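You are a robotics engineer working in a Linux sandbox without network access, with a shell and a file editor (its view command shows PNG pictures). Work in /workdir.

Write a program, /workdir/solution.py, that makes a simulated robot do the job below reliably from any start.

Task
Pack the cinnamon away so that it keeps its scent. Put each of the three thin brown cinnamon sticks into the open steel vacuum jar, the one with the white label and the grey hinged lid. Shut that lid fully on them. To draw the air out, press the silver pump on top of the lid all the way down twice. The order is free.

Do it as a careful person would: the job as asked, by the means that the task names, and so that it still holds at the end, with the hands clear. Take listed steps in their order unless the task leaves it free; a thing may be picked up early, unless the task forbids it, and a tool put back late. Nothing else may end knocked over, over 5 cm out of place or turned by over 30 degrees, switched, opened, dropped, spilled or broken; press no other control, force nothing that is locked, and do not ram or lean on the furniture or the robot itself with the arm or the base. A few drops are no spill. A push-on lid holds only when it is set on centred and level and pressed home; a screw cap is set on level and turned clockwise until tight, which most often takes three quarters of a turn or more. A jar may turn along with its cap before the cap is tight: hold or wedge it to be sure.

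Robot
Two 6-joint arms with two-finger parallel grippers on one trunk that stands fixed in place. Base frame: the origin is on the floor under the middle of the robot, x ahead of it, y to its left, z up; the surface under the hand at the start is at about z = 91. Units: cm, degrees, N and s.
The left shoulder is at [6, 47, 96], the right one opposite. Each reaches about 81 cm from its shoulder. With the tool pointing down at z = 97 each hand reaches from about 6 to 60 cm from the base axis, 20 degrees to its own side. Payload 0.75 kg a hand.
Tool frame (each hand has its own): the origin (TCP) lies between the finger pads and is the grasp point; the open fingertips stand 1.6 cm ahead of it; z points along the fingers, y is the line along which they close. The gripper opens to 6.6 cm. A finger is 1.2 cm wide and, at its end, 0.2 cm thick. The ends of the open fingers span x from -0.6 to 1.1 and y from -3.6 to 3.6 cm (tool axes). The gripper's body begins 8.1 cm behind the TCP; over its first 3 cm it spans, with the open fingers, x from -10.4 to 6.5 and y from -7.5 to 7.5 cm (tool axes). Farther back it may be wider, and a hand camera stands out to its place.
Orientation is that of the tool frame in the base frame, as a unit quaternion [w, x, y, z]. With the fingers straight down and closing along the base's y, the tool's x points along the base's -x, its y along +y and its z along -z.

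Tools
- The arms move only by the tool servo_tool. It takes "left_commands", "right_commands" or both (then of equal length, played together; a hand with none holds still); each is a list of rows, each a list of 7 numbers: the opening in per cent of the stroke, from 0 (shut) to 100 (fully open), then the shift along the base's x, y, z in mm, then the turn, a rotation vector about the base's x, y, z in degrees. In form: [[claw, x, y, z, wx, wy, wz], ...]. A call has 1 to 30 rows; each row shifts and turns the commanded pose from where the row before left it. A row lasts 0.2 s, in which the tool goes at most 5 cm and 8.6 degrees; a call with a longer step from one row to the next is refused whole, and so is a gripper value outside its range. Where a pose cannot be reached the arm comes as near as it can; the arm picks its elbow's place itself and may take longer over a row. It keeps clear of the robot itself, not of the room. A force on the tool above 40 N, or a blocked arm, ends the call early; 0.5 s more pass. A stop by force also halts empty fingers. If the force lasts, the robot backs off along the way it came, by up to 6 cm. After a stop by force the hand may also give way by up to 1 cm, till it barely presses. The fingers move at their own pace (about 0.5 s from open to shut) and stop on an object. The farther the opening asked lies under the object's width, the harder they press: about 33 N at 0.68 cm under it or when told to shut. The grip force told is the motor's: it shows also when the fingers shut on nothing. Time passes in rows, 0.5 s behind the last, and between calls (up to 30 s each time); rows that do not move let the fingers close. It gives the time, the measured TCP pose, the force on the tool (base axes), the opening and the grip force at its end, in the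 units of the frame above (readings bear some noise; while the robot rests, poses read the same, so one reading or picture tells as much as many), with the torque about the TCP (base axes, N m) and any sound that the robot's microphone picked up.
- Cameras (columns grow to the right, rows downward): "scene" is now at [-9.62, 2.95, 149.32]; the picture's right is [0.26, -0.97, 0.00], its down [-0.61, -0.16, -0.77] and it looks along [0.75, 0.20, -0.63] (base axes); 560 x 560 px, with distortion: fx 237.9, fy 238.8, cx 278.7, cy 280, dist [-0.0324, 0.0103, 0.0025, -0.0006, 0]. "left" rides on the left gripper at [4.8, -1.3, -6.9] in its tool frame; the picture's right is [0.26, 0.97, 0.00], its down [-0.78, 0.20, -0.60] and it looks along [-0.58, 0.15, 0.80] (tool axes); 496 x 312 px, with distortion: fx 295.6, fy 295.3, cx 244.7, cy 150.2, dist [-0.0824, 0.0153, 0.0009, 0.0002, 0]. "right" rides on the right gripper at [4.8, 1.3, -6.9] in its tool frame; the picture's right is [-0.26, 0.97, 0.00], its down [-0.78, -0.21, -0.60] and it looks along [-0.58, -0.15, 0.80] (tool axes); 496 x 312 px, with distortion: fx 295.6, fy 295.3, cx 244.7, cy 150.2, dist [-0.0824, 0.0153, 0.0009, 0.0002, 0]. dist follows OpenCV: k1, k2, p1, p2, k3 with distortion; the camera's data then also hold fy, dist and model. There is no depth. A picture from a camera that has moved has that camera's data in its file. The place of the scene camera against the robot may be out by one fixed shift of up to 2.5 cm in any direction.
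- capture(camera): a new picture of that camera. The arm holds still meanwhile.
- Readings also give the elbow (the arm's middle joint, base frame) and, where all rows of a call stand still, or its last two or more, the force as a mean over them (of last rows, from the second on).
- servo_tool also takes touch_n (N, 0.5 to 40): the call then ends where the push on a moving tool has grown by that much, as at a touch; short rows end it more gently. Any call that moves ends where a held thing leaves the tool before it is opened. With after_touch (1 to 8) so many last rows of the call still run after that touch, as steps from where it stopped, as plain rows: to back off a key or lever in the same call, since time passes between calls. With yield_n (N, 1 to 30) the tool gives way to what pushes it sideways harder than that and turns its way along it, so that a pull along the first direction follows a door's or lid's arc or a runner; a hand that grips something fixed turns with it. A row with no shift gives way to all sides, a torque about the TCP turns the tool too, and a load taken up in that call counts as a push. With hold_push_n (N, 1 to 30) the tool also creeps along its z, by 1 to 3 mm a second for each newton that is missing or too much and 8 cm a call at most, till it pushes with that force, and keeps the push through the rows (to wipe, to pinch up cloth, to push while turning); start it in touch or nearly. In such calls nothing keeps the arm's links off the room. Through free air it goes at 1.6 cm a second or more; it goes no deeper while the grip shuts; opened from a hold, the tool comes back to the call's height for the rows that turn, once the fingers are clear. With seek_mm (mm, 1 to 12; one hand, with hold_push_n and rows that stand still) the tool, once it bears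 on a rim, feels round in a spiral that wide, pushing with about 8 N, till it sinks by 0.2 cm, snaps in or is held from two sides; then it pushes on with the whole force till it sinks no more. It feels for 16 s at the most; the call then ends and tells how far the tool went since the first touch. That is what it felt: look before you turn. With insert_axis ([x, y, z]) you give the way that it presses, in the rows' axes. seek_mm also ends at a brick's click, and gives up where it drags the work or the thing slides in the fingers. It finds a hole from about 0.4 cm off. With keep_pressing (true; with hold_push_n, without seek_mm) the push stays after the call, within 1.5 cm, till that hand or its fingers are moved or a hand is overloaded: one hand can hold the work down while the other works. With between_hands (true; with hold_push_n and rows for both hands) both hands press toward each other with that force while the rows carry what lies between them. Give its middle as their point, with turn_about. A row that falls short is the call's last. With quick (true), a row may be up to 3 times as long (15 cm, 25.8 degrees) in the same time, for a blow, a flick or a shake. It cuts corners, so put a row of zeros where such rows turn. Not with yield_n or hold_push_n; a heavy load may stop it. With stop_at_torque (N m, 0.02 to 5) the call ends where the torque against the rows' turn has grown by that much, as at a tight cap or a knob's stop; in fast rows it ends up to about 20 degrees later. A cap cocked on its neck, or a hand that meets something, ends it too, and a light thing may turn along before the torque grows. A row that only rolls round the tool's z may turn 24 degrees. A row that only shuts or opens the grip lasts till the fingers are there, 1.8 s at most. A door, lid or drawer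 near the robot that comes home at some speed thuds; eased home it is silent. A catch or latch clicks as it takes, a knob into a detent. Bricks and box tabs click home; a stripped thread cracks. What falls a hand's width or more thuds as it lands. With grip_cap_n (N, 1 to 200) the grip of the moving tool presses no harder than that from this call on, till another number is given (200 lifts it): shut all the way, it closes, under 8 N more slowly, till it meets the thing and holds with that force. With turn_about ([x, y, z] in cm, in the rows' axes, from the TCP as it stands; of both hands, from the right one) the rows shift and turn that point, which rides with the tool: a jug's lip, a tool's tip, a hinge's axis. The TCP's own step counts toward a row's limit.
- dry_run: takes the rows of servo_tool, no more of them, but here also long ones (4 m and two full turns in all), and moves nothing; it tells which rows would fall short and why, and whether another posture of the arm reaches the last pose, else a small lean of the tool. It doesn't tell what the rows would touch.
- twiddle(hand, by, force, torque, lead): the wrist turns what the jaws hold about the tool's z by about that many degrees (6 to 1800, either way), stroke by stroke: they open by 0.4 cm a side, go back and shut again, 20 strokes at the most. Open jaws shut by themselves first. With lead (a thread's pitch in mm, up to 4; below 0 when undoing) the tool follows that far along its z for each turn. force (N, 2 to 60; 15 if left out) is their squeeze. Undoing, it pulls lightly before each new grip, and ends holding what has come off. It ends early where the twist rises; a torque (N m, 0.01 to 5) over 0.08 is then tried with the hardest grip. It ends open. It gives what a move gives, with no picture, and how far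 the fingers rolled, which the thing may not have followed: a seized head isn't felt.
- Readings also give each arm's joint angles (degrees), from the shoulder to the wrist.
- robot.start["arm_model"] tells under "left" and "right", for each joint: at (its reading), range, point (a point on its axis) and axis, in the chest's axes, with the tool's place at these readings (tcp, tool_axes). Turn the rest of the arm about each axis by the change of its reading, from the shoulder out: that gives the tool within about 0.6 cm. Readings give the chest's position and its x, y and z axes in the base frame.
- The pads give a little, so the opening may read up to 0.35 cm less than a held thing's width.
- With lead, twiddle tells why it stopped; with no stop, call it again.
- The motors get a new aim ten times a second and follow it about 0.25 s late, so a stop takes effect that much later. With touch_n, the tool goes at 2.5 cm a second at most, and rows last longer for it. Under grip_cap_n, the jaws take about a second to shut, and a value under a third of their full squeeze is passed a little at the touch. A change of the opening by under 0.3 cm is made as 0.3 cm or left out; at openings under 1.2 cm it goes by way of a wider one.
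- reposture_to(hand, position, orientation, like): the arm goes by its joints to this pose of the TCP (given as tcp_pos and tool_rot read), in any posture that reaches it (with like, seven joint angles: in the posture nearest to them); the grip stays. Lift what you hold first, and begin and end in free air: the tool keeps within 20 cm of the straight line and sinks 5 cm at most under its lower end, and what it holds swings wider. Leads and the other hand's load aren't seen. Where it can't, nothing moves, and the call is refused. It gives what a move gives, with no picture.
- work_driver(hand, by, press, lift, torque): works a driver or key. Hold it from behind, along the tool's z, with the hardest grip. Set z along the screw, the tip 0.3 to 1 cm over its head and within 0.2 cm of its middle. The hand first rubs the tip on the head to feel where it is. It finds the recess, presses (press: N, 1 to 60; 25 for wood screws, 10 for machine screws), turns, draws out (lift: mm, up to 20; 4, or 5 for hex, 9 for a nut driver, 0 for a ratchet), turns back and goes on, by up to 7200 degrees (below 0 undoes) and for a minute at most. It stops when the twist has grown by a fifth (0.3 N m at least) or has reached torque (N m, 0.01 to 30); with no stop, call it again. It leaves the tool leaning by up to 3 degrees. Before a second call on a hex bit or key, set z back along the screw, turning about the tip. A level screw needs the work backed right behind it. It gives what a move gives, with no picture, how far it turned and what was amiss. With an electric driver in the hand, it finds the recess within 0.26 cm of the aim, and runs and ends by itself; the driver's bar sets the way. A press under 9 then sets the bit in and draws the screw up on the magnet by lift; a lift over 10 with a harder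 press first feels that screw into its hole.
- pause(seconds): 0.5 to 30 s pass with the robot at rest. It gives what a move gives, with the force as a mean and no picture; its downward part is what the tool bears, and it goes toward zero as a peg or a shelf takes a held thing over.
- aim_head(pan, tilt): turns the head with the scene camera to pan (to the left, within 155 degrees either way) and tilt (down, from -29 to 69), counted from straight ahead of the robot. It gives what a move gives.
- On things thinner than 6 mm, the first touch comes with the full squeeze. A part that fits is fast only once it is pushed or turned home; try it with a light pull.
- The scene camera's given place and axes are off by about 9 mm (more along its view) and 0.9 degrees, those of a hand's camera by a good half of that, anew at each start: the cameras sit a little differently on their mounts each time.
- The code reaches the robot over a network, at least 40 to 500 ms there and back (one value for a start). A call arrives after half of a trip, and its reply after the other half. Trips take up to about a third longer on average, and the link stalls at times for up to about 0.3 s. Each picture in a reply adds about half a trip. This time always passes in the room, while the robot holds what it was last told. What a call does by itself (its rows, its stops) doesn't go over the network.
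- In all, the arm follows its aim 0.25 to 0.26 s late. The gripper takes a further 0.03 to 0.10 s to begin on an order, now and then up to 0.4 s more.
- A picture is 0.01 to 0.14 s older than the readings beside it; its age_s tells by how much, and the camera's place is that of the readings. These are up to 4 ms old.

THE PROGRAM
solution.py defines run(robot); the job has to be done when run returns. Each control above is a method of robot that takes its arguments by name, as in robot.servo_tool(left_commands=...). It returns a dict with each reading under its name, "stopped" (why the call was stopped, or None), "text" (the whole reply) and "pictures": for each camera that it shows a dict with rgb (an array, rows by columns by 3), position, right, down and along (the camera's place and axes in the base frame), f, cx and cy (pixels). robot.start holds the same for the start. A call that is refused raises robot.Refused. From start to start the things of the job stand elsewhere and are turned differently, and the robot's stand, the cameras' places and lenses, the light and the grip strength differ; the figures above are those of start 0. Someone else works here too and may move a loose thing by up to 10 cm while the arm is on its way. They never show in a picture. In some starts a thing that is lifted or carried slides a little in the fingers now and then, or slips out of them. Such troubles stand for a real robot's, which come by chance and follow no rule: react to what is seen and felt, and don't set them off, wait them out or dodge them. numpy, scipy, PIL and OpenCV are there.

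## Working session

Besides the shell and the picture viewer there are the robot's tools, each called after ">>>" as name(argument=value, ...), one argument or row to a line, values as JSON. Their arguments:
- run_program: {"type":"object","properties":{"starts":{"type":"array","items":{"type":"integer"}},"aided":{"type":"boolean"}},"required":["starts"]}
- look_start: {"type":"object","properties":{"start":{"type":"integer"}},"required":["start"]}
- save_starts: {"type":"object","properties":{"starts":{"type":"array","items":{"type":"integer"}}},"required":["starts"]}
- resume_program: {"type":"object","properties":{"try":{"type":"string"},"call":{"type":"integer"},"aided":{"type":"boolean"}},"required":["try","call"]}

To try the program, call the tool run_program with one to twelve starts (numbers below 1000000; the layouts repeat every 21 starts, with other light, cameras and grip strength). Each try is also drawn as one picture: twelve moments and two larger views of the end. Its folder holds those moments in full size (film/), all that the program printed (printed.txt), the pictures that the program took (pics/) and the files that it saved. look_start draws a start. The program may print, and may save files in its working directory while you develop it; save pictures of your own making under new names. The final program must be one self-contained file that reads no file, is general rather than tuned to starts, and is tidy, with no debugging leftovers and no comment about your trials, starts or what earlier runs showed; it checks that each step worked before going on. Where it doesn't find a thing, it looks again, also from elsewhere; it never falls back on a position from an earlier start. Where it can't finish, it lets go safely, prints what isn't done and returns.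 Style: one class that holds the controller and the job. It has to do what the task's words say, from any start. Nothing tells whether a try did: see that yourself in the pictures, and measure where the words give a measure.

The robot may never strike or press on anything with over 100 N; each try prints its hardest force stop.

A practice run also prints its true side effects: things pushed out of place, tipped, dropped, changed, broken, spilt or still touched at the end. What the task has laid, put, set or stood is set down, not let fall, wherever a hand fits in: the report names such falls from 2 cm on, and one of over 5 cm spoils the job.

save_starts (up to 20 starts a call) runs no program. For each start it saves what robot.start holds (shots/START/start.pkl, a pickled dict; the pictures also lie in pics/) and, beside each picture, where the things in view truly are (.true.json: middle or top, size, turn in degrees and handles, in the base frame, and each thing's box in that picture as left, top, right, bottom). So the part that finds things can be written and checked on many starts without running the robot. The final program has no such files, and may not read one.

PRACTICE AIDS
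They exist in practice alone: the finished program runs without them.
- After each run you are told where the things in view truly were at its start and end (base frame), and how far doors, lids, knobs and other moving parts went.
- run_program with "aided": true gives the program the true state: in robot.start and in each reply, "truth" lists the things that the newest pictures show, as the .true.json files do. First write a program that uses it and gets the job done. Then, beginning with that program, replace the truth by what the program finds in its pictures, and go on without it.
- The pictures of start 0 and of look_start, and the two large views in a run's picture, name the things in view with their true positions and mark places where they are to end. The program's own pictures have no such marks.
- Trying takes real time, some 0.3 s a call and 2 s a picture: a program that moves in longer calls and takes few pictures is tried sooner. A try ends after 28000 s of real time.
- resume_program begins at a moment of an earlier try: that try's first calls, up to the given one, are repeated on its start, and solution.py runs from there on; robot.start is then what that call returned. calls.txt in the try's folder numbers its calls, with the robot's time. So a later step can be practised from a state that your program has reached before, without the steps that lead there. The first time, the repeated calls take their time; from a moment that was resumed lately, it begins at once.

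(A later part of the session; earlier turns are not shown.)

```bash
cd /workdir; cat dev/p3_vision.py
```

```text
    # ------------------------------------------------------------------ cameras

    def look(self, camera):
        return self.make_view(camera, self.robot.capture(camera=camera)["pictures"][camera])

    def make_view(self, camera, picture):
        """A picture with its calibrated camera and a mask of the pixels that the robot leaves free."""
        view = SimpleNamespace(
            camera=camera, rgb=picture["rgb"], dist=picture["dist"], edges={},
            focal=np.array([picture["f"], picture["fy"]]),
            middle=np.array([picture["cx"], picture["cy"]]),
            told_place=np.array(picture["position"]),
            told_axes=turn(turn_vector([picture["right"], picture["down"], picture["along"]])),
            joints=self.read_joints(camera) if camera in HANDS else None)
        view.place, view.axes = self.camera_pose(view, self.state)
        robot = np.zeros(view.rgb.shape[:2], np.uint8)
        for hand in HANDS:
            tcp, tool, elbow = self.forward(hand, self.joints(hand))
            if camera in (hand, "scene"):
                fingers = self.finger_points(self.grip_width(hand)).reshape(-1, 2, 6, 3)
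                for finger in np.moveaxis(fingers[:7 if camera == hand else None], 1, 0):
                    outline = self.project(view, tcp + finger.reshape(-1, 3) @ tool.T)
                    cv2.fillConvexPoly(robot, cv2.convexHull(outline.round().astype(np.int32)), 1)
            if camera != hand:
                for centre, radius in zip(*self.arm_spheres(hand, tcp, tool, elbow)):
                    depth = (centre - view.place) @ view.axes[2]
                    if depth > 8:
                        pixel = self.project(view, centre).round().astype(int).tolist()
                        cv2.circle(robot, pixel, int(view.focal[0] * radius / depth), 1, -1)
        view.free = 1 - cv2.dilate(robot, np.ones((7, 7), np.uint8)).astype(np.float32)
        return view

    def camera_pose(self, view, state):
        """The camera's place and, as rows, its axes under the given calibration."""
        if view.camera == "scene":
            shift, rotation = np.split(state[SCENE], 2)
            return view.told_place + shift, view.told_axes @ turn(rotation).T
        hand = view.camera
        tcp, tool, _ = self.forward(hand, np.array([view.joints, view.joints + state[OFFSETS[hand]]]))
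        change = tool[1] @ tool[0].T
        place = tcp[1] + change @ (view.told_place - tcp[0]) + tool[1] @ self.arms[hand].mount
        return place, view.told_axes @ change.T

    @staticmethod
    def project(view, points):
        local = (points - view.place) @ view.axes.T
        xy = local[..., :2] / np.maximum(local[..., 2:], 0.3)
        k1, k2, p1, p2, _ = view.dist
        r2 = np.minimum(xy[..., :1] ** 2 + xy[..., 1:] ** 2, 2.5)
        skew = np.array([p2, p1])
        stretch = 1 + r2 * (k1 + r2 * k2) + 2 * np.clip(xy @ skew, -0.01, 0.01)[..., None]
        return (xy * stretch + r2 * skew) * view.focal + view.middle

    def edge_match(self, view, blur, points, tangents):
        """How well each contour point lies on an edge of its own direction, from -1 to 1."""
        if not view.edges:
            image = cv2.GaussianBlur(np.log(view.rgb.astype(np.float32) + 20), (0, 0), 0.8)
            gx, gy = cv2.Sobel(image, -1, 1, 0) / 8, cv2.Sobel(image, -1, 0, 1) / 8
            energy = (gx * gx + gy * gy).sum(2)
            view.edges[0] = (np.dstack([(gx * gx - gy * gy).sum(2), 2 * (gx * gy).sum(2)])
                             / (energy + 0.0027 + 2 * np.median(energy))[..., None])
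        if blur not in view.edges:
            view.edges[blur] = cv2.GaussianBlur(view.edges[0].astype(np.float32), (0, 0), blur)
        pixels = self.project(view, points)
        tx, ty = np.moveaxis(unit(self.project(view, points + 0.05 * tangents) - pixels), -1, 0)
        edge = sample(view.edges[blur], pixels)
        return edge[..., 0] * (ty * ty - tx * tx) - edge[..., 1] * 2 * tx * ty

    def calibrate_mount(self, view):
        """Find from the fingers' outlines how the hand's camera sits; tell whether that worked."""
        hand = view.camera
        tcp, tool = self.pose(hand)
        corners = np.array([(1.35, 1.11, -0.76), (0.8, 0.25, 1.57), (0.8, 0, 1.57),
                            (-0.12, 0, 1.57), (-1.47, 0.35, -2.32)]) + Y * self.grip_width(hand) / 2
        fingers = [tcp + corners * [1, sign, 1] @ tool.T for sign in (-1, 1)]
        points, tangents = joined(segment(finger[i], finger[i + 1], count) for finger in fingers
                                  for i, count in ((0, 10), (2, 5), (3, 12)))
        shift = np.zeros(3)
        for blur, step, count in ((4, 0.18, 10), (3, 0.1, 2), (1.5, 0.05, 2), (0.7, 0.025, 2)):
            steps = np.arange(-count, count + 1) * step
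            shifts = shift + grid(steps, steps, 1.3 * steps[::2] if count > 2 else 2 * steps) @ view.axes
            match = self.edge_match(view, blur, points - shifts[:, None], tangents).mean(1)
            shift = shifts[match.argmax()]
        if match.max() < 0.65:
            return False
        self.arms[hand].mount += shift @ tool
        return True

    # ------------------------------------------------------------------ seeing the jar

    def body_contour(self, view):
        """The rim, the foot and the two sides of the jar."""
        toward = (view.place - self.jar_foot)[:2]
        azimuth = np.degrees(np.arctan2(toward[1], toward[0]))
        half = np.degrees(np.arccos(min(1.0, JAR_RADIUS / length(toward))))
        sides = JAR_RADIUS * heading([azimuth - half, azimuth + half])
        return joined([circle(self.jar_mouth, X, Y, JAR_RADIUS, 36),
                       circle(self.jar_mouth, X, Y, JAR_INSIDE, 36),
                       circle(self.jar_foot, X, Y, JAR_RADIUS, 30)]
                      + [segment(self.jar_foot + side, self.jar_mouth + side, 14) for side in sides])

    @staticmethod
    def lid_contour(lid):
        """Both edges of the lid and of the pump's cap."""
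        hinge, (across, side, up) = lid
        return joined(circle(hinge + HINGE_OUT * across + height * up, across, side, radius, count)
                      for height, radius, count in ((0, LID_RADIUS, 40), (LID_TOP, LID_RADIUS, 40),
                                                    (PUMP_UNDERSIDE, PUMP_RADIUS, 20),
                                                    (PUMP_TOP, PUMP_RADIUS, 20)))

    def visible(self, view, contour, lid=None):
        """The part of a contour that neither the jar nor the robot hides."""
        points, tangents = contour
        sight = points[:, None] + unit(view.place - points)[:, None] * np.arange(0.4, 17, 0.35)[:, None]
        seen = np.minimum.reduce(self.jar_distances(sight, lid)).min(1) > -0.08
        seen &= sample(view.free, self.project(view, points)[None])[0] > 0.5
        return points[seen], tangents[seen]

    def jar_mask(self, view):
        """The pixels that the jar and its lid cover."""
        mask = np.zeros(view.free.shape, np.uint8)
        lid = self.lid_contour(self.lid_frame())[0]
        for points in (self.body_contour(view)[0], lid[:80], lid[80:]):
            if ((points - view.place) @ view.axes[2]).max() > 1:
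                outline = self.project(view, points).round().astype(np.int32)
                cv2.fillConvexPoly(mask, cv2.convexHull(outline), 1)
        return cv2.dilate(mask, np.ones((3, 3), np.uint8)).astype(np.float32)

    def jar_contour(self, view, with_lid=True):
        """The contour of the jar that should show in a picture."""
        if with_lid:
            return self.visible(view, joined([self.body_contour(view), self.lid_contour(self.lid_frame())]))
        return self.visible(view, self.body_contour(view), (np.zeros(3), np.eye(3)))

    def lid_match(self, view, yaw, angle):
        """How well a picture suits this direction of the hinge and this opening of the lid."""
        lid = self.lid_frame(angle, yaw)
        points, tangents = self.visible(view, self.lid_contour(lid), lid)
        if len(points) == 0:
            return 0.0
        return self.edge_match(view, 0.7, points[None], tangents).sum() / (len(points) + 25)

    def best_yaw(self, view):
        """The direction of the hinge that suits a picture best, and how well."""
        return max(((yaw, self.lid_match(view, yaw, self.lid_angle)) for yaw in np.arange(0, 360, 4.0)),
                   key=lambda pair: pair[1])

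    def measure_lid(self, view):
        """Take the lid's opening from a picture where that clearly speaks for another one."""
        yaw = self.state[JAR][2]
        angles = np.arange(0, LID_OPEN + 1, 2)
        match, angle = max((self.lid_match(view, yaw, angle), angle) for angle in angles)
        if match > max(self.lid_match(view, yaw, self.lid_angle) + 0.08, 0.3):
            self.lid_angle = angle

    def search_jar(self, view):
        """Look for the jar all over the counter in a scene picture; tell whether it is there."""
        before = self.state.copy(), self.covariance.copy(), self.lid_angle
        shut = self.lid_angle < 10
        whole = SimpleNamespace(**{**vars(view), "free": np.ones_like(view.free)})
        points, tangents = self.jar_contour(whole, shut)
        points = points - self.jar_foot
        feet = grid(np.arange(24, 62, 0.5), np.arange(-40, 40, 0.5), [COUNTER])
        bearing = ((view.place - feet) @ [1, 1j, 0]) / ((view.place - self.jar_foot) @ [1, 1j, 0])
        facing = transposed(turn(Z, np.angle(bearing, deg=True)))
        match = np.concatenate([
            self.edge_match(view, 1.0, feet[part, None] + points @ facing[part], tangents @ facing[part])
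            for part in np.array_split(np.arange(len(feet)), 8)]).mean(1)
        for _ in range(3):
            foot = feet[match.argmax()]
            match[length(feet - foot) < 4] = -1
            self.state[JAR][:2] = foot[:2]
            self.loosen_jar(3.0, 30.0)
            if self.track_jar(view, shut, 0.2) and not shut:
                self.state[JAR][2] = self.best_yaw(view)[0]
                self.measure_lid(view)
            if self.track_jar(view):
                return True
            self.state, self.covariance, self.lid_angle = before[0].copy(), before[1].copy(), before[2]
        return False

    def follow_jar(self, view):
        """Update the estimate from a picture, allowing for a nudged jar; tell whether it fits."""
        state, covariance, fits = self.state, self.covariance, []
        for distance, angle, handicap in ((0.03, 0.1, 0.0), (1.5, 6.0, 0.05)):
            self.state, self.covariance = state.copy(), covariance.copy()
            self.loosen_jar(distance, angle)
            match = self.track_jar(view)
            if match:
                fits.append((match - handicap, self.state, self.covariance))
        _, self.state, self.covariance = max(fits, key=lambda fit: fit[0], default=(0, state, covariance))
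        view.place, view.axes = self.camera_pose(view, self.state)
        if fits and view.camera == "scene":
            return self.best_yaw(view)[1] < self.lid_match(view, self.state[JAR][2], self.lid_angle) + 0.15
        return bool(fits)

    def loosen_jar(self, distance, angle):
        """Allow for the jar having moved by about this much."""
        self.covariance[JAR, JAR] += np.diag(np.square([distance, distance, angle]))

    def apparent_motion(self, view, state):
        """The shift and turn of the jar that would change the picture as this state does."""
        place, axes = self.camera_pose(view, state)
        back = view.axes.T @ axes
        mouth = view.place + back @ (np.r_[state[JAR][:2], COUNTER + JAR_HEIGHT] - place)
        return np.r_[mouth - self.jar_mouth, turn_vector(back @ turn(Z, (state - self.state)[JAR][2]))]

    def moved_contour(self, points, tangents, motions):
        rotation = transposed(turn(motions[:, 3:]))
        mouth = self.jar_mouth
        return mouth + motions[:, None, :3] + (points - mouth) @ rotation, tangents @ rotation

    def fit_motion(self, view, points, tangents, spread):
        """The motion of the jar, of about this covariance, that lays its contour on the edges."""
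        precision = np.linalg.inv(spread)
        pixel = length(self.jar_mouth - view.place) / view.focal[0]
        blurs = (1.5, 1.0, 0.7) if view.camera == "scene" else (3.5, 1.8, 0.8)

        def score(motions, blur):
            match = self.edge_match(view, blur, *self.moved_contour(points, tangents, motions))
            return match.mean(1) - 0.003 * ((motions @ precision) * motions).sum(1)

        shift = np.c_[view.axes, np.zeros((3, 3))]
        sigma = np.sqrt(np.diag(shift @ spread @ shift.T))
        steps = 1.2 * blurs[0] * pixel * np.array([1, 1, 5])
        counts = np.minimum(np.ceil(3 * sigma / steps), [20, 20, 2])
        shifts = grid(*[np.arange(-n, n + 1) for n in counts]) * steps
        motions = shifts @ np.linalg.solve(shift @ spread @ shift.T, shift @ spread)
        scores = np.concatenate([score(part, blurs[0])
                                 for part in np.array_split(motions, len(motions) // 1500 + 1)])
        information = self.contour_information(view, points, tangents, np.zeros(6)) / len(points)
        for blur in blurs:
            for scale in (1.0, 0.7, 0.5, 0.35):
                best = motions[np.argsort(-scores)[:12]]
                scatter = np.linalg.inv(information / (scale * blur) ** 2 + precision / scale ** 2)
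                noise = self.random.normal(size=(14, len(best), 6)) @ np.linalg.cholesky(scatter).T
                motions = np.vstack([best, best.mean(0), (best + 0.7 * noise).reshape(-1, 6)])
                scores = score(motions, blur)
        return motions[np.argsort(-scores)[:6]].mean(0)

    def contour_information(self, view, points, tangents, motion):
        """The information on the jar's motion in contour points that are each good to a pixel."""
        motions = motion + np.vstack([np.zeros(6), 0.01 * np.eye(6)])
        points, tangents = self.moved_contour(points, tangents, motions)
        pixels = self.project(view, points)
        along = unit(self.project(view, points[0] + 0.05 * tangents[0]) - pixels[0])
        slopes = ((pixels[1:] - pixels[0]) * along[:, ::-1] * [1, -1]).sum(-1) / 0.01
        return slopes @ slopes.T

    def track_jar(self, view, with_lid=True, least=0.36):
        """Fit the jar near where it is expected and update the estimate; give the match, or 0."""
        view.place, view.axes = self.camera_pose(view, self.state)
        points, tangents = self.jar_contour(view, with_lid)
        if len(points) < 40:
            return 0.0
        slopes = np.array([self.apparent_motion(view, self.state + 0.01 * step)
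                           for step in np.eye(len(self.state))]).T / 0.01
        play = [0.08] * 3 + [0.2] * 3 if view.camera == "scene" else [0.25] * 3 + [0.5] * 3
        spread = slopes @ self.covariance @ slopes.T + np.diag(np.square(play))
        motion = self.fit_motion(view, points, tangents, spread)
        moved = self.moved_contour(points, tangents, motion[None])
        match = self.edge_match(view, 0.7, *moved)[0]
        seen = sample(view.free, self.project(view, moved[0]))[0] > 0.5
        quality = match[seen].sum() / (seen.sum() + 15)
        if quality < least:
            return 0.0
        good = seen & (match > 0.3)
        information = self.contour_information(view, points[good], tangents[good], motion) / 3.0 ** 2
        gain = self.covariance @ slopes.T @ np.linalg.inv(
            spread + np.linalg.inv(information + 1e-4 * np.eye(6)))
        self.state += gain @ motion
        self.covariance -= gain @ slopes @ self.covariance
        self.covariance = (self.covariance + self.covariance.T) / 2
        view.place, view.axes = self.camera_pose(view, self.state)
        return quality

    # ------------------------------------------------------------------ seeing the counter

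    def counter_colours(self, view):
        """Pictures of the redness against the wood, of what looks like wood, of what isn't hidden.

        Redness goes by the hue, which glare leaves alone, and by ratios, which shade leaves alone.
        """
        rgb = cv2.GaussianBlur(view.rgb.astype(np.float32), (0, 0), 0.7)
        image = np.dstack([np.log(rgb + 6), rgb @ [1, -2, 1] / (np.abs(rgb @ [1, 0, -1]) + 25)])
        shown = view.free * (1 - self.jar_mask(view))
        pixels = self.project(view, grid(np.arange(32, 52, 0.5), np.arange(-45, 45, 0.5), [COUNTER]))
        colours = sample(image * shown[..., None], pixels[None])[0]
        colours = colours[colours[:, 0] - colours[:, 1] > 0.28]
        image -= np.median(colours, 0) if len(colours) else (4.8, 4.3, 3.7, 0.1)
        red, green, blue, hue = np.moveaxis(image.astype(np.float32), -1, 0)
        wooden = (red - green > -0.2) & (green > -0.85)
        return 0.9 * hue + 0.5 * red - 0.65 * green + 0.15 * blue, wooden.astype(np.float32), shown

    def stick_match(self, view, colours, poses):
        """How much each of these poses (x, y, direction) looks like a stick, up to 1."""
        lengthwise = np.linspace(-0.47, 0.47, 14) * STICK_LENGTH
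        pattern = np.vstack([grid([-0.35, 0, 0.35, -1.4, 1.4], lengthwise),
                             grid([-0.2, 0.2], np.array([-0.7, -0.59, 0.59, 0.7]) * STICK_LENGTH)])
        body, flanks, ends = slice(0, 42), slice(42, 70), slice(70, None)
        points = (np.c_[poses[:, :2], np.full(len(poses), COUNTER + STICK_HEIGHT / 2)][:, None]
                  + pattern[:, :1] * heading(poses[:, 2:] + 90) + pattern[:, 1:] * heading(poses[:, 2:]))
        pixels = self.project(view, points)
        redness, wooden, shown = (sample(image, pixels) for image in colours)
        wood = (shown * wooden)[:, flanks].reshape(-1, 2, 14)
        ground = ((redness[:, flanks].reshape(-1, 2, 14) * wood).sum(2) / (wood.sum(2) + 1)).max(1)
        brown = shown * np.clip((redness - np.maximum(ground, 0)[:, None]) / 0.06 - 1, -1, 1)
        return (brown[:, body].mean(1) - 0.4 * np.maximum(brown[:, ends], 0).mean(1)
                - 0.8 * (shown * (1 - wooden))[:, flanks].mean(1))

    def find_sticks(self, view, near=None, least=0.55):
        """The poses of the sticks that a picture shows on the counter, each with its match.

        They must lie amid wood, unless one is sought near a known pose.
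        """
        colours = self.counter_colours(view)
        cells = grid(np.arange(24, 62, 0.35), np.arange(-55, 55, 0.35), [COUNTER + STICK_HEIGHT / 2])
        if near is not None:
            cells = cells[length(cells[:, :2] - near[:2]) < 4]
            colours[1].fill(1)
        pixels = self.project(view, cells).reshape(-1, 1, 2)
        amid_wood = cv2.GaussianBlur(colours[1], (0, 0), 5) > 0.4
        redness = sample(colours[0] * colours[2] * amid_wood, pixels)[:, 0]
        redness *= length(cells - view.place) < (120 if view.camera == "scene" else 50)
        poses = grid(np.argsort(-redness)[:1200], np.arange(0, 180, 10))
        poses = np.c_[cells[poses[:, 0].astype(int), :2], poses[:, 1]]
        match = self.stick_match(view, colours, poses)
        sticks = []
        for _ in range(STICKS + 2):
            pose = poses[match.argmax()]
            for step in (0.2, 0.07):
                steps = np.arange(-4, 5) * step
                nearby = pose + grid(steps, steps, 12 * steps)
                scores = self.stick_match(view, colours, nearby)
                pose = nearby[scores > scores.max() - 0.02].mean(0)
            offset = np.c_[poses[:, :2] - pose[:2], np.zeros(len(poses))] @ turn(Z, pose[2])
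            match[(np.abs(offset[:, 0]) < 5.0) & (np.abs(offset[:, 1]) < 1.4)] = -9
            if scores.max() > least:
                sticks.append(np.r_[pose, scores.max()])
        return sticks

    def map_clutter(self, view):
        """Find the counter's front edge and map what else stands on it."""
        _, wooden, shown = self.counter_colours(view)
        pixels = self.project(view, grid(MAP_X, MAP_Y, [COUNTER]).reshape(len(MAP_X), -1, 3))
        hidden = sample(cv2.erode(shown, np.ones((7, 7), np.uint8)), pixels) < 0.5
        nearest = ndimage.distance_transform_edt(hidden, return_distances=False, return_indices=True)
        wood = (sample(wooden, pixels) > 0.5)[tuple(nearest)]
        self.counter_edge = MAP_X[np.argmax(wood.mean(1) > 0.6)]
        depth = MAP_X[:, None] - self.counter_edge
        things = ndimage.binary_opening(~wood & (depth > 3), np.ones((5, 5)))
        appliances = things & (depth > WORKING_DEPTH)
        handles = (appliances & (depth < WORKING_DEPTH + 14)).any(0) & (depth > WORKING_DEPTH)
        for layer, taken in ((LOW_THINGS, things), (APPLIANCES, appliances), (HANDLES, handles)):
            taken[-1] = True
            self.clutter[layer] = MAP_STEP * (ndimage.distance_transform_edt(~taken)
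                                              - ndimage.distance_transform_edt(taken))
```

```bash
cd /workdir; cat dev/p4_plan.py
```

```text
    # ------------------------------------------------------------------ planning

    def find_way(self, hand, start, goal, margin, front):
        """Waypoints, all at an x beyond front, of a short way that keeps the margin, or None.

        The margin narrows toward an end that lacks it.
        """
        arm = self.arms[hand]
        ends = np.array([start, goal])
        room = self.clearance(hand, ends, arm.opening, arm.held)

        def free(q):
            away = length((q[:, None] - ends) * JOINT_LEVER)
            needed = np.minimum((room + 0.2 * away).min(1) - 0.25, margin)
            return self.clearance(hand, q, arm.opening, arm.held) >= needed

        def usable(q):
            tcp, tool, _ = self.forward(hand, q)
            return q[(self.inverse(hand, tcp, tool)[1] < 1) & (tcp[:, 0] > front) & free(q)]

        between = start + self.random.uniform(0, 1, (300, 1)) * (goal - start)
        nodes = [ends, usable(between + self.random.normal(size=(300, 6)) * [14, 18, 14, 15, 18, 10])[:50]]
        for end in ends:
            tcp, tool, _ = self.forward(hand, end)
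            steps = self.random.normal(size=(150, 3)) * 5 + 3 * Z
            near = usable(self.inverse(hand, tcp + steps, tool)[0])
            direct = free(np.linspace(end, near, 7).reshape(-1, 6)).reshape(7, -1).all(0)
            nodes.append(np.vstack([near[direct], near[~direct]])[:20])
        nodes = np.vstack(nodes)
        costs = length((nodes[:, None] - nodes) * JOINT_LEVER) + 3.0
        for _ in range(500):
            previous = dijkstra(costs, indices=1, return_predecessors=True)[1]
            if previous[0] < 0:
                break
            way = [0]
            while way[-1] != 1:
                way.append(previous[way[-1]])
            blocked = [(a, b) for a, b in zip(way, way[1:]) if not free(densified(nodes[[a, b]], 1.2)).all()]
            if not blocked:
                return nodes[way[1:]]
            for a, b in blocked:
                costs[a, b] = costs[b, a] = 0
        return None

    def optimise(self, hand, poses, cost, bounds, start=None):
        """The best plan out of a family, by a random search that narrows.

        poses gives for each choice a row of TCPs and of tool axes. cost is added to that of
        their awkwardness; it takes the choices, the TCPs, the tool axes and the joint angles.
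        """
        def total(choices):
            tcp, tool = poses(choices)
            q, awkward = self.inverse(hand, tcp, tool)
            costs = 3 * shortfall(-awkward.max(1), 0, -1)
            hopeful = np.argsort(costs)[:700]
            costs[hopeful] += cost(choices[hopeful], tcp[hopeful], tool[hopeful], q[hopeful])
            return hopeful[np.argsort(costs[hopeful])], costs

        low, high = np.array(bounds, float).T
        choices = self.random.uniform(low, high, (2500, len(low))) if start is None else start[None]
        for scale in (0.12, 0.08, 0.05, 0.03, 0.02, 0.01)[0 if start is None else 3:]:
            best = choices[total(choices)[0][:16]]
            noise = self.random.normal(size=(256 // len(best), *best.shape)) * scale * (high - low)
            choices = np.vstack([best, np.clip(best + noise, low, high).reshape(-1, len(low))])
        order, costs = total(choices)
        tcp, tool = (part[0] for part in poses(choices[order[:1]]))
        return SimpleNamespace(hand=hand, choice=choices[order[0]], cost=costs[order[0]],
                               tcp=tcp, tool=tool, q=self.inverse(hand, tcp, tool)[0])

    @staticmethod
    def best_plan(plans, purpose):
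        plan = cheapest(plans)
        if plan.cost >= INFEASIBLE:
            raise RuntimeError(f"no arm has the reach and the room to {purpose}")
        return plan

    def azimuths(self, hand, target, span):
        """The directions that lie within span of that from the shoulder to the target."""
        x, y, _ = target - self.arms[hand].shoulder
        return np.degrees(np.arctan2(y, x)) + np.array([-span, span])

    def plan_look(self, hand, target, margin, rolls=(-170, 170), steep=False):
        """A pose from which the hand's camera sees the target; if steep, from above and past the jar."""
        lens, sight = np.array([4.8, 1.3 * SIDE[hand], -6.9]), unit([-0.45, -0.12 * SIDE[hand], 0.88])

        def poses(choices):
            azimuth, tilt, roll, distance = choices.T[..., None]
            tool = tool_frame(azimuth, tilt, roll)
            return target - distance[..., None] * (tool @ sight) - tool @ lens, tool

        def cost(choices, tcp, tool, q):
            _, tilt, _, distance = choices.T
            line = tool @ sight
            slope = np.degrees(np.arcsin(-line[:, 0, 2]))
            costs = (shortfall(self.clearance(hand, q[:, 0], STROKE), margin + 1.5, margin)
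                     + ((distance - 26) / 6) ** 2 + (tilt / 45) ** 2)
            if not steep:
                return costs + ((slope - 50) / 15) ** 2
            passing = np.minimum.reduce(self.jar_distances(target - np.arange(1, 28)[:, None] * line))
            return costs + ((slope - 75) / 15) ** 2 + 3 * shortfall(passing.min(1), 3.0, 0.0)

        return self.optimise(hand, poses, cost, [self.azimuths(hand, target, 60), (0, 70), rolls, (18, 42)])

    @staticmethod
    def grasp_poses(place, direction, pitch, lean):
        """Poses from hovering over a place down to where the fingers shut across a direction."""
        tool = turn(Z, direction) @ turn(X, lean) @ turn(Y, 180 + pitch)
        tcp = np.insert(place, 2, COUNTER + STICK_HEIGHT / 2, axis=-1) - tool @ PINCH
        return tcp - np.array([[4.0], [2.0], [0.0]]) * tool[..., 2], tool.repeat(3, 1)

    def grasp_crowding(self, hand, q, opening=GRASP_OPENING, caution=0.0):
        """The cost of how near grasp poses come to other things."""
        points, radii = self.arm_shape(hand, q, opening)
        jar, handles, appliances, low, counter = ((distance - radii).min((1, 2)) for distance in (
            np.minimum.reduce(self.jar_distances(points)),
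            *(self.clutter_distance(points, layer) for layer in (HANDLES, APPLIANCES, LOW_THINGS)),
            np.where(radii > 0, points[..., 2] - COUNTER, 99)))
        return (5 * shortfall(jar, 2.2 + caution, 0.5) + 5 * shortfall(handles, 2.0 + caution, 0.0)
                + 2 * shortfall(appliances, 2.0 + caution, -1.5) + shortfall(low, 1.0 + caution, -2.5)
                + 3 * shortfall(counter, 2.5, 1.0))

    def plan_grasp(self, hand, stick, caution, start=None):
        """The grasp of a stick that is most nearly upright and leaves room; with caution, more room.

        Fingers that are twisted against the stick open wider, and turn it into line as they shut.
        """
        def opening(twist):
            cosine, sine, _ = heading(np.abs(twist)).T
            return np.minimum((GRASP_OPENING + FINGER_WIDTH * sine) / cosine, STROKE)

        def poses(choices):
            pitch, lean, twist, along, flip = choices.T[..., None]
            direction = stick[2] + 180 * np.round(flip)
            place = stick[:2] + along[..., None] * heading(direction)[..., :2]
            return self.grasp_poses(place, direction + twist, pitch, lean)

        def cost(choices, tcp, tool, q):
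            _, _, twist, along, _ = np.abs(choices.T)
            cosine, sine, _ = heading(twist).T
            overhang = STICK_LENGTH / 2 - along - (FINGER_WIDTH + STICK_WIDTH * sine) / cosine / 2
            return (np.square(choices[:, :4] / [35, 4, 28, 2]).sum(1) + 2 * shortfall(overhang, 2.0, 0.7)
                    + self.grasp_crowding(hand, q, opening(twist)[:, None], caution))

        bounds = [(-55, 55), (-MOST_LEAN, MOST_LEAN), (-MOST_TWIST, MOST_TWIST), (-2.2, 2.2), (0, 1)]
        plan = self.optimise(hand, poses, cost, bounds, start)
        pitch, _, twist, along, _ = plan.choice
        ends = np.outer(np.array([-0.5, 0.5]) * STICK_LENGTH - along, X)
        plan.held = PINCH + ends @ turn(Y, 180 + pitch)
        plan.stick, plan.caution, plan.opening = stick, caution, opening(twist)
        return plan

    def plan_nudging(self, hand, stick, end, side):
        """Poses in which the shut fingers push one end of a stick aside, so that it swings round."""
        axis, push = end * heading(stick[2]), side * heading(stick[2] + 90)
        pivot = np.r_[stick[:2], COUNTER] - STICK_LENGTH / 2 * axis
        tips = self.finger_points(0)[:36]

        def poses(choices):
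            tool = tool_frame(*choices.T[:3, :, None])
            placed = tips @ transposed(tool)
            ahead = (placed @ push).max(-1)[..., None] + STICK_WIDTH / 2
            tcp = pivot + choices[:, None, 3:] * axis - ahead * push - placed[..., 2:].min(-2) * Z
            shifts = np.outer([-0.9, -0.9, NUDGE, NUDGE], push)
            return tcp + shifts - np.array([[3.5], [0], [0], [3.5]]) * tool[..., 2], tool.repeat(4, 1)

        def swung(choices):
            return unit(choices[..., 3:] * axis + NUDGE * push)

        def cost(choices, tcp, tool, q):
            ends = pivot + STICK_LENGTH * swung(choices)
            room = np.minimum.reduce([self.jar_distances(ends)[0], ends[:, 0] - self.counter_edge,
                                      self.clutter_distance(ends, LOW_THINGS) + 2])
            return ((choices[:, 1] / 40) ** 2 + (choices[:, 3] - 5.2) ** 2 / 3 + shortfall(room, 2.5, 0.8)
                    + self.grasp_crowding(hand, q, 0))

        bounds = [self.azimuths(hand, pivot, 90), (0, 52), (-175, 175), (4.2, 6.2)]
        plan = self.optimise(hand, poses, cost, bounds)
        x, y, _ = swung(plan.choice)
        plan.outcome = np.r_[pivot[:2] + STICK_LENGTH / 2 * np.array([x, y]), np.degrees(np.arctan2(y, x))]
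        return plan

    def plan_placing(self, hand, held, start=None):
        """Poses that take a held stick from over the jar's mouth as deep into it as the hand fits."""
        def poses(choices):
            azimuth, tilt, roll, _, _, depth, slant = choices.T[..., None]
            tool = tool_frame(azimuth, tilt, roll)
            tcp = self.jar_mouth + choices[:, None, 3:6] * [1, 1, -1] - tool @ held.mean(0)
            out = Z - slant[..., None] * (tool[..., 2] + Z)
            rise = depth + np.abs(tool[..., 2, :] @ (held[1] - held[0])) / 2 + 3.0
            way = np.linspace(1, 0, 5) * rise / out[..., 2]
            return tcp + way[..., None] * out, tool.repeat(5, 1)

        def cost(choices, tcp, tool, q):
            ends = tcp[:, -1:] + held @ transposed(tool[:, -1]) - self.jar_mouth
            inside = JAR_INSIDE - STICK_WIDTH / 2 - length(ends[..., :2]).max(1)
            room = self.clearance(hand, q, RELEASE_OPENING, held)
            return (4 * shortfall(room.min(1), 1.5, 0.5) + 2 * shortfall(inside, 1.5, 0.5)
                    + shortfall(room[:, 0], 2.5, 0.5) + 0.35 * (ends[..., 2].min(1) + JAR_HEIGHT)
                    + shortfall(choices[:, 5], 1.5, -2.0))

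        bounds = [self.azimuths(hand, self.jar_foot, 75), (0, 70), (-175, 175),
                  (-2.5, 2.5), (-2.5, 2.5), (-1.5, 8), (0, 1)]
        return self.optimise(hand, poses, cost, bounds, start)

    def plan_laying(self, hand):
        """Poses that lay the held stick on a free spot, if possible within the other hand's reach."""
        grasp, other = self.arms[hand].grasp, OTHER[hand]
        rest = [stick[:2] for stick in self.sticks if length((stick - grasp.stick)[:2]) > 2]

        def poses(choices):
            pitch, _, _, along, _ = grasp.choice
            direction, lean = choices.T[2:4, :, None]
            place = choices[:, None, :2] + along * heading(direction)[..., :2]
            return self.grasp_poses(place, direction, pitch, lean)

        def cost(choices, tcp, tool, q):
            direction, lean, *regrasp, flip = choices.T[2:, :, None]
            q_other, awkward = self.inverse(other, *self.grasp_poses(
                choices[:, None, :2], direction + 180 * np.round(flip), *regrasp))
            taking = 3 * shortfall(-awkward.max(1), 0, -1) + self.grasp_crowding(other, q_other)
            spots = np.insert(choices[:, :2], 2, COUNTER, axis=1)
            room = np.minimum.reduce([self.clutter_distance(spots, LOW_THINGS), self.jar_distances(spots)[0],
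                                      *(length(choices[:, :2] - place) for place in rest)])
            return (self.grasp_crowding(hand, q) + 3 * shortfall(room, 6.0, 4.0) + 8 * np.log1p(taking)
                    + np.square(choices[:, 3:6] / [20, 35, 14]).sum(1))

        bounds = [self.counter_edge + np.array([4, 17]), (-35, 35), (-180, 180),
                  (-35, 35), (-55, 55), (-MOST_LEAN, MOST_LEAN), (0, 1)]
        return self.optimise(hand, poses, cost, bounds)

    def plan_shutting(self, hand):
        """Poses in which the shut fingers push the lid over, near its free edge, till it is down."""
        angles = np.linspace(self.lid_angle + 14, 0, 9)
        hinge, axes = self.lid_frame(angles)
        lids = self.lid_frame(np.minimum(angles, self.lid_angle))
        fingers = self.finger_points(0)
        parts = np.linspace(0, 1, len(angles))

        def poses(choices):
            azimuth, tilt, end_azimuth, end_tilt, roll, bearing = choices.T[..., None]
            tool = tool_frame(azimuth + parts * (end_azimuth - azimuth),
                              tilt + parts * (end_tilt - tilt), roll)
            spot = (HINGE_OUT, 0, LID_TOP) + (LID_RADIUS - 1.2) * heading(bearing)
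            on_lid = spot[..., None, :] + (fingers - FINGERTIP) @ transposed(axes @ tool)
            over = np.hypot(on_lid[..., 0] - HINGE_OUT, on_lid[..., 1]) < LID_RADIUS + 0.3
            spot = spot + ((LID_TOP - on_lid[..., 2]) * over).max(-1)[..., None] * Z
            return hinge + (spot[..., None, :] @ axes)[..., 0, :] - tool @ FINGERTIP, tool

        def cost(choices, tcp, tool, q):
            points, radii = self.arm_shape(hand, q, 0)
            wall, lid, pump, button = (distance - radii for distance in self.jar_distances(points, lids))
            body = np.minimum(wall, lid)[..., len(fingers):]
            tall = self.clutter_distance(points, APPLIANCES) - radii
            facing = (tool[..., 2] * axes[:, 2]).sum(-1)
            return (3 * shortfall(np.minimum(pump, button).min((1, 2)), 1.6, 0.4)
                    + 2 * shortfall(body.min((1, 2)), 2.5, 0.8) + 2 * shortfall(tall.min((1, 2)), 1.5, -2.0)
                    + 2 * shortfall(lid[:, 0].min(1), 1.6, 0.6) + 3 * shortfall(-facing.max(1), 0.1, -0.75)
                    + 2 * shortfall(-facing[:, -1], 0.85, 0.4) + (choices[:, 5] / 40) ** 2
                    + np.square((choices[:, 2:4] - choices[:, :2]) / 50).sum(1))

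        azimuths = self.azimuths(hand, self.jar_foot, 85)
        bounds = [azimuths, (0, 85), azimuths, (0, 65), (-175, 175), (-75, 75)]
        plan = self.optimise(hand, poses, cost, bounds)
        plan.angles = angles
        return plan

    def plan_pumping(self, hand, start=None):
        """Poses of the shut fingers over the pump, on its cap, and with the cap all the way down."""
        top = self.jar_foot + (HINGE_HEIGHT + PUMP_TOP) * Z
        tips = self.finger_points(0)[:12]

        def poses(choices):
            tool = tool_frame(*choices.T[..., None])
            tcp = top - tool @ FINGERTIP - ((tips - FINGERTIP) @ transposed(tool))[..., 2:].min(-2) * Z
            return tcp + np.outer([1.8, 0, -PUMP_TRAVEL, -PUMP_TRAVEL - 2], Z), tool.repeat(4, 1)

        def cost(choices, tcp, tool, q):
            points, radii = self.arm_shape(hand, q[:, 2], 0)
            button = (self.jar_distances(points)[3] - radii).min(1)
            return (choices[:, 1] / 25) ** 2 + (choices[:, 2] / 300) ** 2 + 2 * shortfall(button, 2.8, 1.0)

        return self.optimise(hand, poses, cost, [self.azimuths(hand, top, 50), (0, 62), (-150, 150)], start)
```

```bash
cd /workdir; cat dev/p5_job.py; cat dev/views.py
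```

```text
    # ------------------------------------------------------------------ keeping track

    def holds_stick(self, hand):
        return 0.3 < self.grip_width(hand) < STICK_WIDTH + 0.3

    def stand_clear(self):
        """Note a stick that has left the fingers, and bring both arms out of the way."""
        for hand, arm in self.arms.items():
            if arm.held is not None and not self.holds_stick(hand):
                arm.held = None
                self.lost_over_jar += length((self.fingertip(hand) - self.jar_foot)[:2]) < JAR_RADIUS + 6
            self.withdraw(hand)

    def survey(self):
        """With both arms out of the way, see how things stand; give the scene picture."""
        self.stand_clear()
        for pan in (None, 0, 25, -25):
            if pan is not None:
                self.reading = self.robot.aim_head(pan=pan, tilt=45)
                self.covariance[SCENE, SCENE] += np.diag(np.square(STATE_SPREAD[SCENE])) / 4
            view = self.look("scene")
            if self.clutter:
                self.measure_lid(view)
            if self.clutter and self.follow_jar(view) or self.search_jar(view):
                self.measure_lid(view)
                self.map_clutter(view)
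                return view
        raise RuntimeError("the jar is nowhere to be seen")

    def check_jar(self, hand=None):
        """Raise an error if the jar has left its place; tell whether the hand's camera saw it."""
        before = self.state[JAR].copy()
        view = self.look("scene")
        if not self.follow_jar(view) and len(self.jar_contour(view)[0]) > 90:
            self.search_jar(view)
            raise RuntimeError("the jar is no longer in its place")
        if length((self.state[JAR] - before) * [1, 1, 0.2]) > 1.5:
            raise RuntimeError("the jar has moved")
        return hand is not None and self.follow_jar(self.look(hand))

    def search_sticks(self):
        """Look with the hands' cameras behind the jar and along the counter."""
        behind = unit((self.jar_foot - self.robot.start["pictures"]["scene"]["position"]) * [1, 1, 0])
        places = [self.jar_foot + 10 * behind + side * np.cross(Z, behind) for side in (-5, 5)]
        places += [np.array([self.counter_edge + 13, y, COUNTER]) for y in (-35, -18, 0, 18, 35)]
        for place in places:
            plan = cheapest(self.plan_look(hand, place, 3.0, steep=True) for hand in HANDS)
            if plan.cost < INFEASIBLE:
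                self.withdraw(OTHER[plan.hand])
                self.travel(plan.hand, plan.q[0])
                sticks = self.promising(self.find_sticks(self.look(plan.hand)))
                if sticks:
                    return sticks
        return []

    def attempts_at(self, stick, ways=("grasp", "nudge")):
        return sum(length((stick - earlier)[:2]) < 1.5 and way in ways for earlier, way in self.attempts)

    def promising(self, sticks):
        """The sticks that have been tried least often where they lie; none after five tries."""
        fewest = min([4] + [self.attempts_at(stick) for stick in sticks])
        return [stick for stick in sticks if self.attempts_at(stick) == fewest]

    # ------------------------------------------------------------------ the job
    # Each step looks how things stand, tells whether it is done and else works on.

    def calibrate(self):
        """Let each hand's camera see the jar from two sides."""
        for hand, arm in self.arms.items():
            for _ in range(5):
                if arm.sightings >= 2:
                    break
                if arm.sightings == 0:
                    self.survey()
                margin = 3.5 if arm.sightings else 7.0
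                rolls = ((40, 170), (-170, -40))[arm.looks % 2]
                arm.looks += 1
                plan = self.plan_look(hand, self.jar_foot + 11 * Z, margin, rolls)
                if plan.cost < INFEASIBLE:
                    self.travel(hand, plan.q[0], margin)
                    arm.mounted = arm.mounted or self.calibrate_mount(self.look(hand))
                    arm.sightings += arm.mounted and self.check_jar(hand)
            if arm.sightings < 2:
                raise RuntimeError(f"the {hand} hand's camera doesn't find the jar")
        return True

    def pack_stick(self):
        """Take a stick to the jar unless all of them are in it.

        A stick that slipped out over the jar and lies nowhere else has fallen into it.
        """
        self.sticks = self.find_sticks(self.survey())
        hand = next((hand for hand in HANDS if self.arms[hand].held is not None), None)
        if hand is None:
            sticks = self.promising(self.sticks)
            if not sticks and self.packed < STICKS:
                sticks = self.search_sticks()
            if not sticks:
                if self.packed + self.lost_over_jar >= STICKS:
                    return True
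                raise RuntimeError("no stick is to be seen that could be taken")
            grasp = self.choose_grasp(sticks)
            nudge = self.choose_nudge(grasp)
            self.attempts.append((grasp.stick, "nudge" if nudge else "grasp"))
            hand = self.best_plan([nudge or grasp], "take a stick").hand
            self.withdraw(OTHER[hand])
            if nudge:
                self.nudge(nudge)
                return False
            self.pick(grasp)
        plan = self.plan_placing(hand, self.arms[hand].held)
        if plan.cost < INFEASIBLE:
            self.place(plan)
        else:
            self.lay_down(hand)
        return False

    def choose_grasp(self, sticks):
        """The easiest grasp, if possible one from which that hand can go on into the jar."""
        plans = [self.plan_grasp(hand, stick, 0.4 * self.attempts_at(stick))
                 for stick in sticks for hand in HANDS]
        plans.sort(key=lambda plan: plan.cost)
        direct = (plan for plan in plans if plan.cost < plans[0].cost + 10
                  and self.plan_placing(plan.hand, plan.held).cost < INFEASIBLE)
        return next(direct, plans[0])

    def choose_nudge(self, grasp):
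        """A nudge that makes an awkward or failing grasp easier, or None."""
        stick = grasp.stick
        effort = grasp.cost + 4 * (self.attempts_at(stick, ["grasp"]) - self.attempts_at(stick, ["nudge"]))
        if effort <= EASY_GRASP:
            return None
        plans = [cheapest(self.plan_nudging(hand, stick, end, side) for hand in HANDS)
                 for end in (-1, 1) for side in (-1, 1)]
        plans = [plan for plan in plans if plan.cost < INFEASIBLE]
        efforts = [plan.cost + 1 + min(self.plan_grasp(hand, plan.outcome, 0).cost for hand in HANDS)
                   for plan in plans]
        return plans[np.argmin(efforts)] if min(efforts, default=effort) < effort else None

    def nudge(self, plan):
        """Push a stick along the counter with the shut fingers."""
        hand, tool = plan.hand, plan.tool[0]
        self.grip(hand, 0)
        self.travel(hand, plan.q[0])
        self.check_jar()
        self.settle(hand, plan.tcp[0], tool)
        level = self.touch_down(hand, plan.tcp[1], tool)
        self.glide(hand, np.r_[plan.tcp[2][:2], level - 0.1], tool, 0.4, touching=True)
        self.glide(hand, plan.tcp[3], tool)

    def pick(self, plan):
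        """Hover over a stick, aim anew from the hand's picture, feel for the counter and grip."""
        hand, arm = plan.hand, self.arms[plan.hand]
        for _ in range(3):
            self.grip(hand, plan.opening)
            self.travel(hand, plan.q[0])
            self.settle(hand, plan.tcp[0], plan.tool[0], 0.6)
            self.check_jar()
            sticks = self.find_sticks(self.look(hand), plan.stick)
            stick = min(sticks, key=lambda seen: length((seen - plan.stick)[:2]), default=None)
            if stick is None or length((stick - plan.stick)[:2]) > 5:
                raise RuntimeError("the stick is no longer in its place")
            twist = (stick[2] - plan.stick[2] + 90) % 180 - 90
            near = length((stick - plan.stick)[:2]) < 1.8 and abs(twist) < 15
            stick[2] = plan.stick[2] + twist
            plan = self.plan_grasp(hand, stick, plan.caution, plan.choice if near else None)
            plan = self.best_plan([plan], "take a stick")
            if near:
                break
        else:
            raise RuntimeError("the stick doesn't stay in its place")
        tool = plan.tool[0]
        self.grip(hand, plan.opening)
        self.glide(hand, plan.tcp[1], tool)
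        self.settle(hand, plan.tcp[1], tool)
        self.touch_down(hand, plan.tcp[2], tool)
        arm.held, arm.grasp = plan.held, plan
        self.grip(hand, STICK_WIDTH + 0.4)
        self.grip(hand, 0)
        if not self.holds_stick(hand):
            arm.held = None
            self.grip(hand, plan.opening)
        self.glide(hand, plan.tcp[0], tool)
        if not self.holds_stick(hand):
            raise RuntimeError("the fingers have missed the stick")

    def touch_down(self, hand, tcp, tool):
        """Lower the fingers onto the counter and ease off so that they can slide; give the TCP's height."""
        if not self.press(hand, tcp - 0.3 * Z, tool, 0.5, 0.25, 6):
            raise RuntimeError("the fingers don't reach the counter")
        touch = self.fingertip(hand)[2]
        level = touch - (tool @ FINGERTIP)[2]
        self.glide(hand, np.r_[tcp[:2], level], tool, touching=True)
        if self.fingertip(hand)[2] > touch + 0.15:
            self.glide(hand, np.r_[tcp[:2], level - 0.15], tool, touching=True)
        return level

    def place(self, plan):
        """Hover over the jar, aim anew from the pictures, reach in and let the stick go."""
        hand, arm = plan.hand, self.arms[plan.hand]
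        self.travel(hand, plan.q[0], pace=2.5)
        self.settle(hand, plan.tcp[0], plan.tool[0], 0.6)
        self.check_jar(hand)
        plan = self.best_plan([self.plan_placing(hand, arm.held, plan.choice)], "put a stick into the jar")
        tool = plan.tool[0]
        self.glide(hand, plan.tcp[1], tool)
        self.settle(hand, plan.tcp[1], tool)
        self.glide(hand, plan.tcp[-1], tool, 0.8, touching=True)
        self.check_jar()
        if not self.holds_stick(hand):
            raise RuntimeError("the stick has slipped out")
        arm.held = None
        self.packed += 1
        self.grip(hand, RELEASE_OPENING)
        self.glide(hand, plan.tcp[0], tool)

    def lay_down(self, hand):
        """Lay the held stick on the counter, where the other hand can take it."""
        plan = self.best_plan([self.plan_laying(hand)], "lay a stick down")
        tool = plan.tool[0]
        self.travel(hand, plan.q[0])
        self.glide(hand, plan.tcp[1], tool)
        self.touch_down(hand, plan.tcp[2], tool)
        self.arms[hand].held = None
        self.grip(hand, GRASP_OPENING)
        self.glide(hand, plan.tcp[0], tool)

    def shut_lid(self):
        """Push the lid down unless it is seen to be shut."""
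        self.survey()
        if self.lid_angle < LID_SHUT:
            return True
        plan = self.best_plan([self.plan_shutting(hand) for hand in HANDS], "shut the lid")
        hand = plan.hand
        self.grip(hand, 0)
        self.travel(hand, plan.q[0])
        self.check_jar()
        self.settle(hand, plan.tcp[0], plan.tool[0], 0.3)
        for index in (2, 4, 6):
            self.follow(hand, plan.q[index - 1:index + 1], 1.2)
            self.lid_angle = plan.angles[index]
        self.follow(hand, plan.q[7], 0.8)
        self.press(hand, plan.tcp[-1] - 0.3 * Z, plan.tool[-1], 0.15, 0.5, 3)
        self.lid_angle = 0.0
        self.loosen_jar(0.5, 3.0)
        self.glide(hand, plan.tcp[-1] - 3.5 * plan.tool[-1][:, 2], plan.tool[-1])
        return False

    def work_pump(self):
        """Press the pump till it stands, and let it rise again, as often as is still due."""
        if not self.shut_lid():
            self.strokes = 0
            return False
        if self.strokes >= PUMP_STROKES:
            return True
        plan = self.best_plan([self.plan_pumping(hand) for hand in HANDS], "press the pump")
        hand = plan.hand
        self.grip(hand, 0)
        self.travel(hand, plan.q[0])
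        while self.strokes < PUMP_STROKES:
            self.check_jar()
            plan = self.plan_pumping(hand, plan.choice)
            tool = plan.tool[0]
            self.settle(hand, plan.tcp[0], tool)
            stood = self.press(hand, plan.tcp[2] - 1.2 * Z, tool, 0.6, 0.8, 4)
            depth = plan.tcp[1][2] - self.pose(hand)[0][2]
            self.glide(hand, plan.tcp[0], tool)
            if not stood or abs(depth - PUMP_TRAVEL) > 0.8:
                raise RuntimeError("the pump didn't come to a stand at its bottom")
            self.strokes += 1
        return False

    def let_go(self):
        """Lay down what is still held and leave both hands clear."""
        self.stand_clear()
        for hand, arm in self.arms.items():
            if arm.held is not None:
                self.lay_down(hand)
                self.withdraw(hand)
        return True

    def persist(self, step, tries):
        """Repeat a step till it tells that it is done, so many times at most."""
        for _ in range(tries):
            try:
                if step():
                    return True
            except (RuntimeError, ValueError, self.robot.Refused) as trouble:
                print("Setback:", trouble)
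        return False

    def work(self):
        steps = [("find the jar", self.calibrate, 3),
                 ("put the three sticks into the jar", self.pack_stick, STICKS + 15),
                 ("shut the lid", self.shut_lid, 5),
                 ("press the pump twice", self.work_pump, 5)]
        for index, (_, step, tries) in enumerate(steps):
            if not self.persist(step, tries):
                print("Not done:", "; ".join(name for name, _, _ in steps[index:]))
                break
        if not self.persist(self.let_go, 3):
            print("Not done: clear the hands")


def run(robot):
    CinnamonPacker(robot).work()
"""Rebuild calibrated views from a dev run."""
import sys,pickle,glob,types,json,numpy as np,cv2
from types import SimpleNamespace as NS
S=types.ModuleType('S'); exec(open('/workdir/dev/cur.py').read(),S.__dict__)
np.set_printoptions(suppress=True, precision=2, linewidth=200)
START=pickle.load(open('/workdir/shots/0/start.pkl','rb'))
def load(run):
    V=pickle.load(open(f'/workdir/runs/{run}/views.pkl','rb')); F=[f for f in sorted(glob.glob(f'/workdir/runs/{run}/pics/*.png')) if '/000_' not in f]
    assert len(V)==len(F),(len(V),len(F))
    for v,f in zip(V,F): v['file']=f
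    return V
def build(v,state=None):
    c=S.CinnamonPacker(NS(start=START)); c.reading=v['reading']; c.state=(v['state'] if state is None else state).copy(); c.covariance=v['cov'].copy(); c.lid_angle=v['lid']
    for h in S.HANDS: c.arms[h].mount=v['mount'][h].copy(); c.arms[h].held=v['held'][h]
    return c,c.make_view(v['cam'],dict(v['pic'],rgb=cv2.imread(v['file'])[...,::-1].copy()))
def thing(V,name):
    for v in V:
        for t in v['truth'] or []:
            if t['name']==name: return t
```

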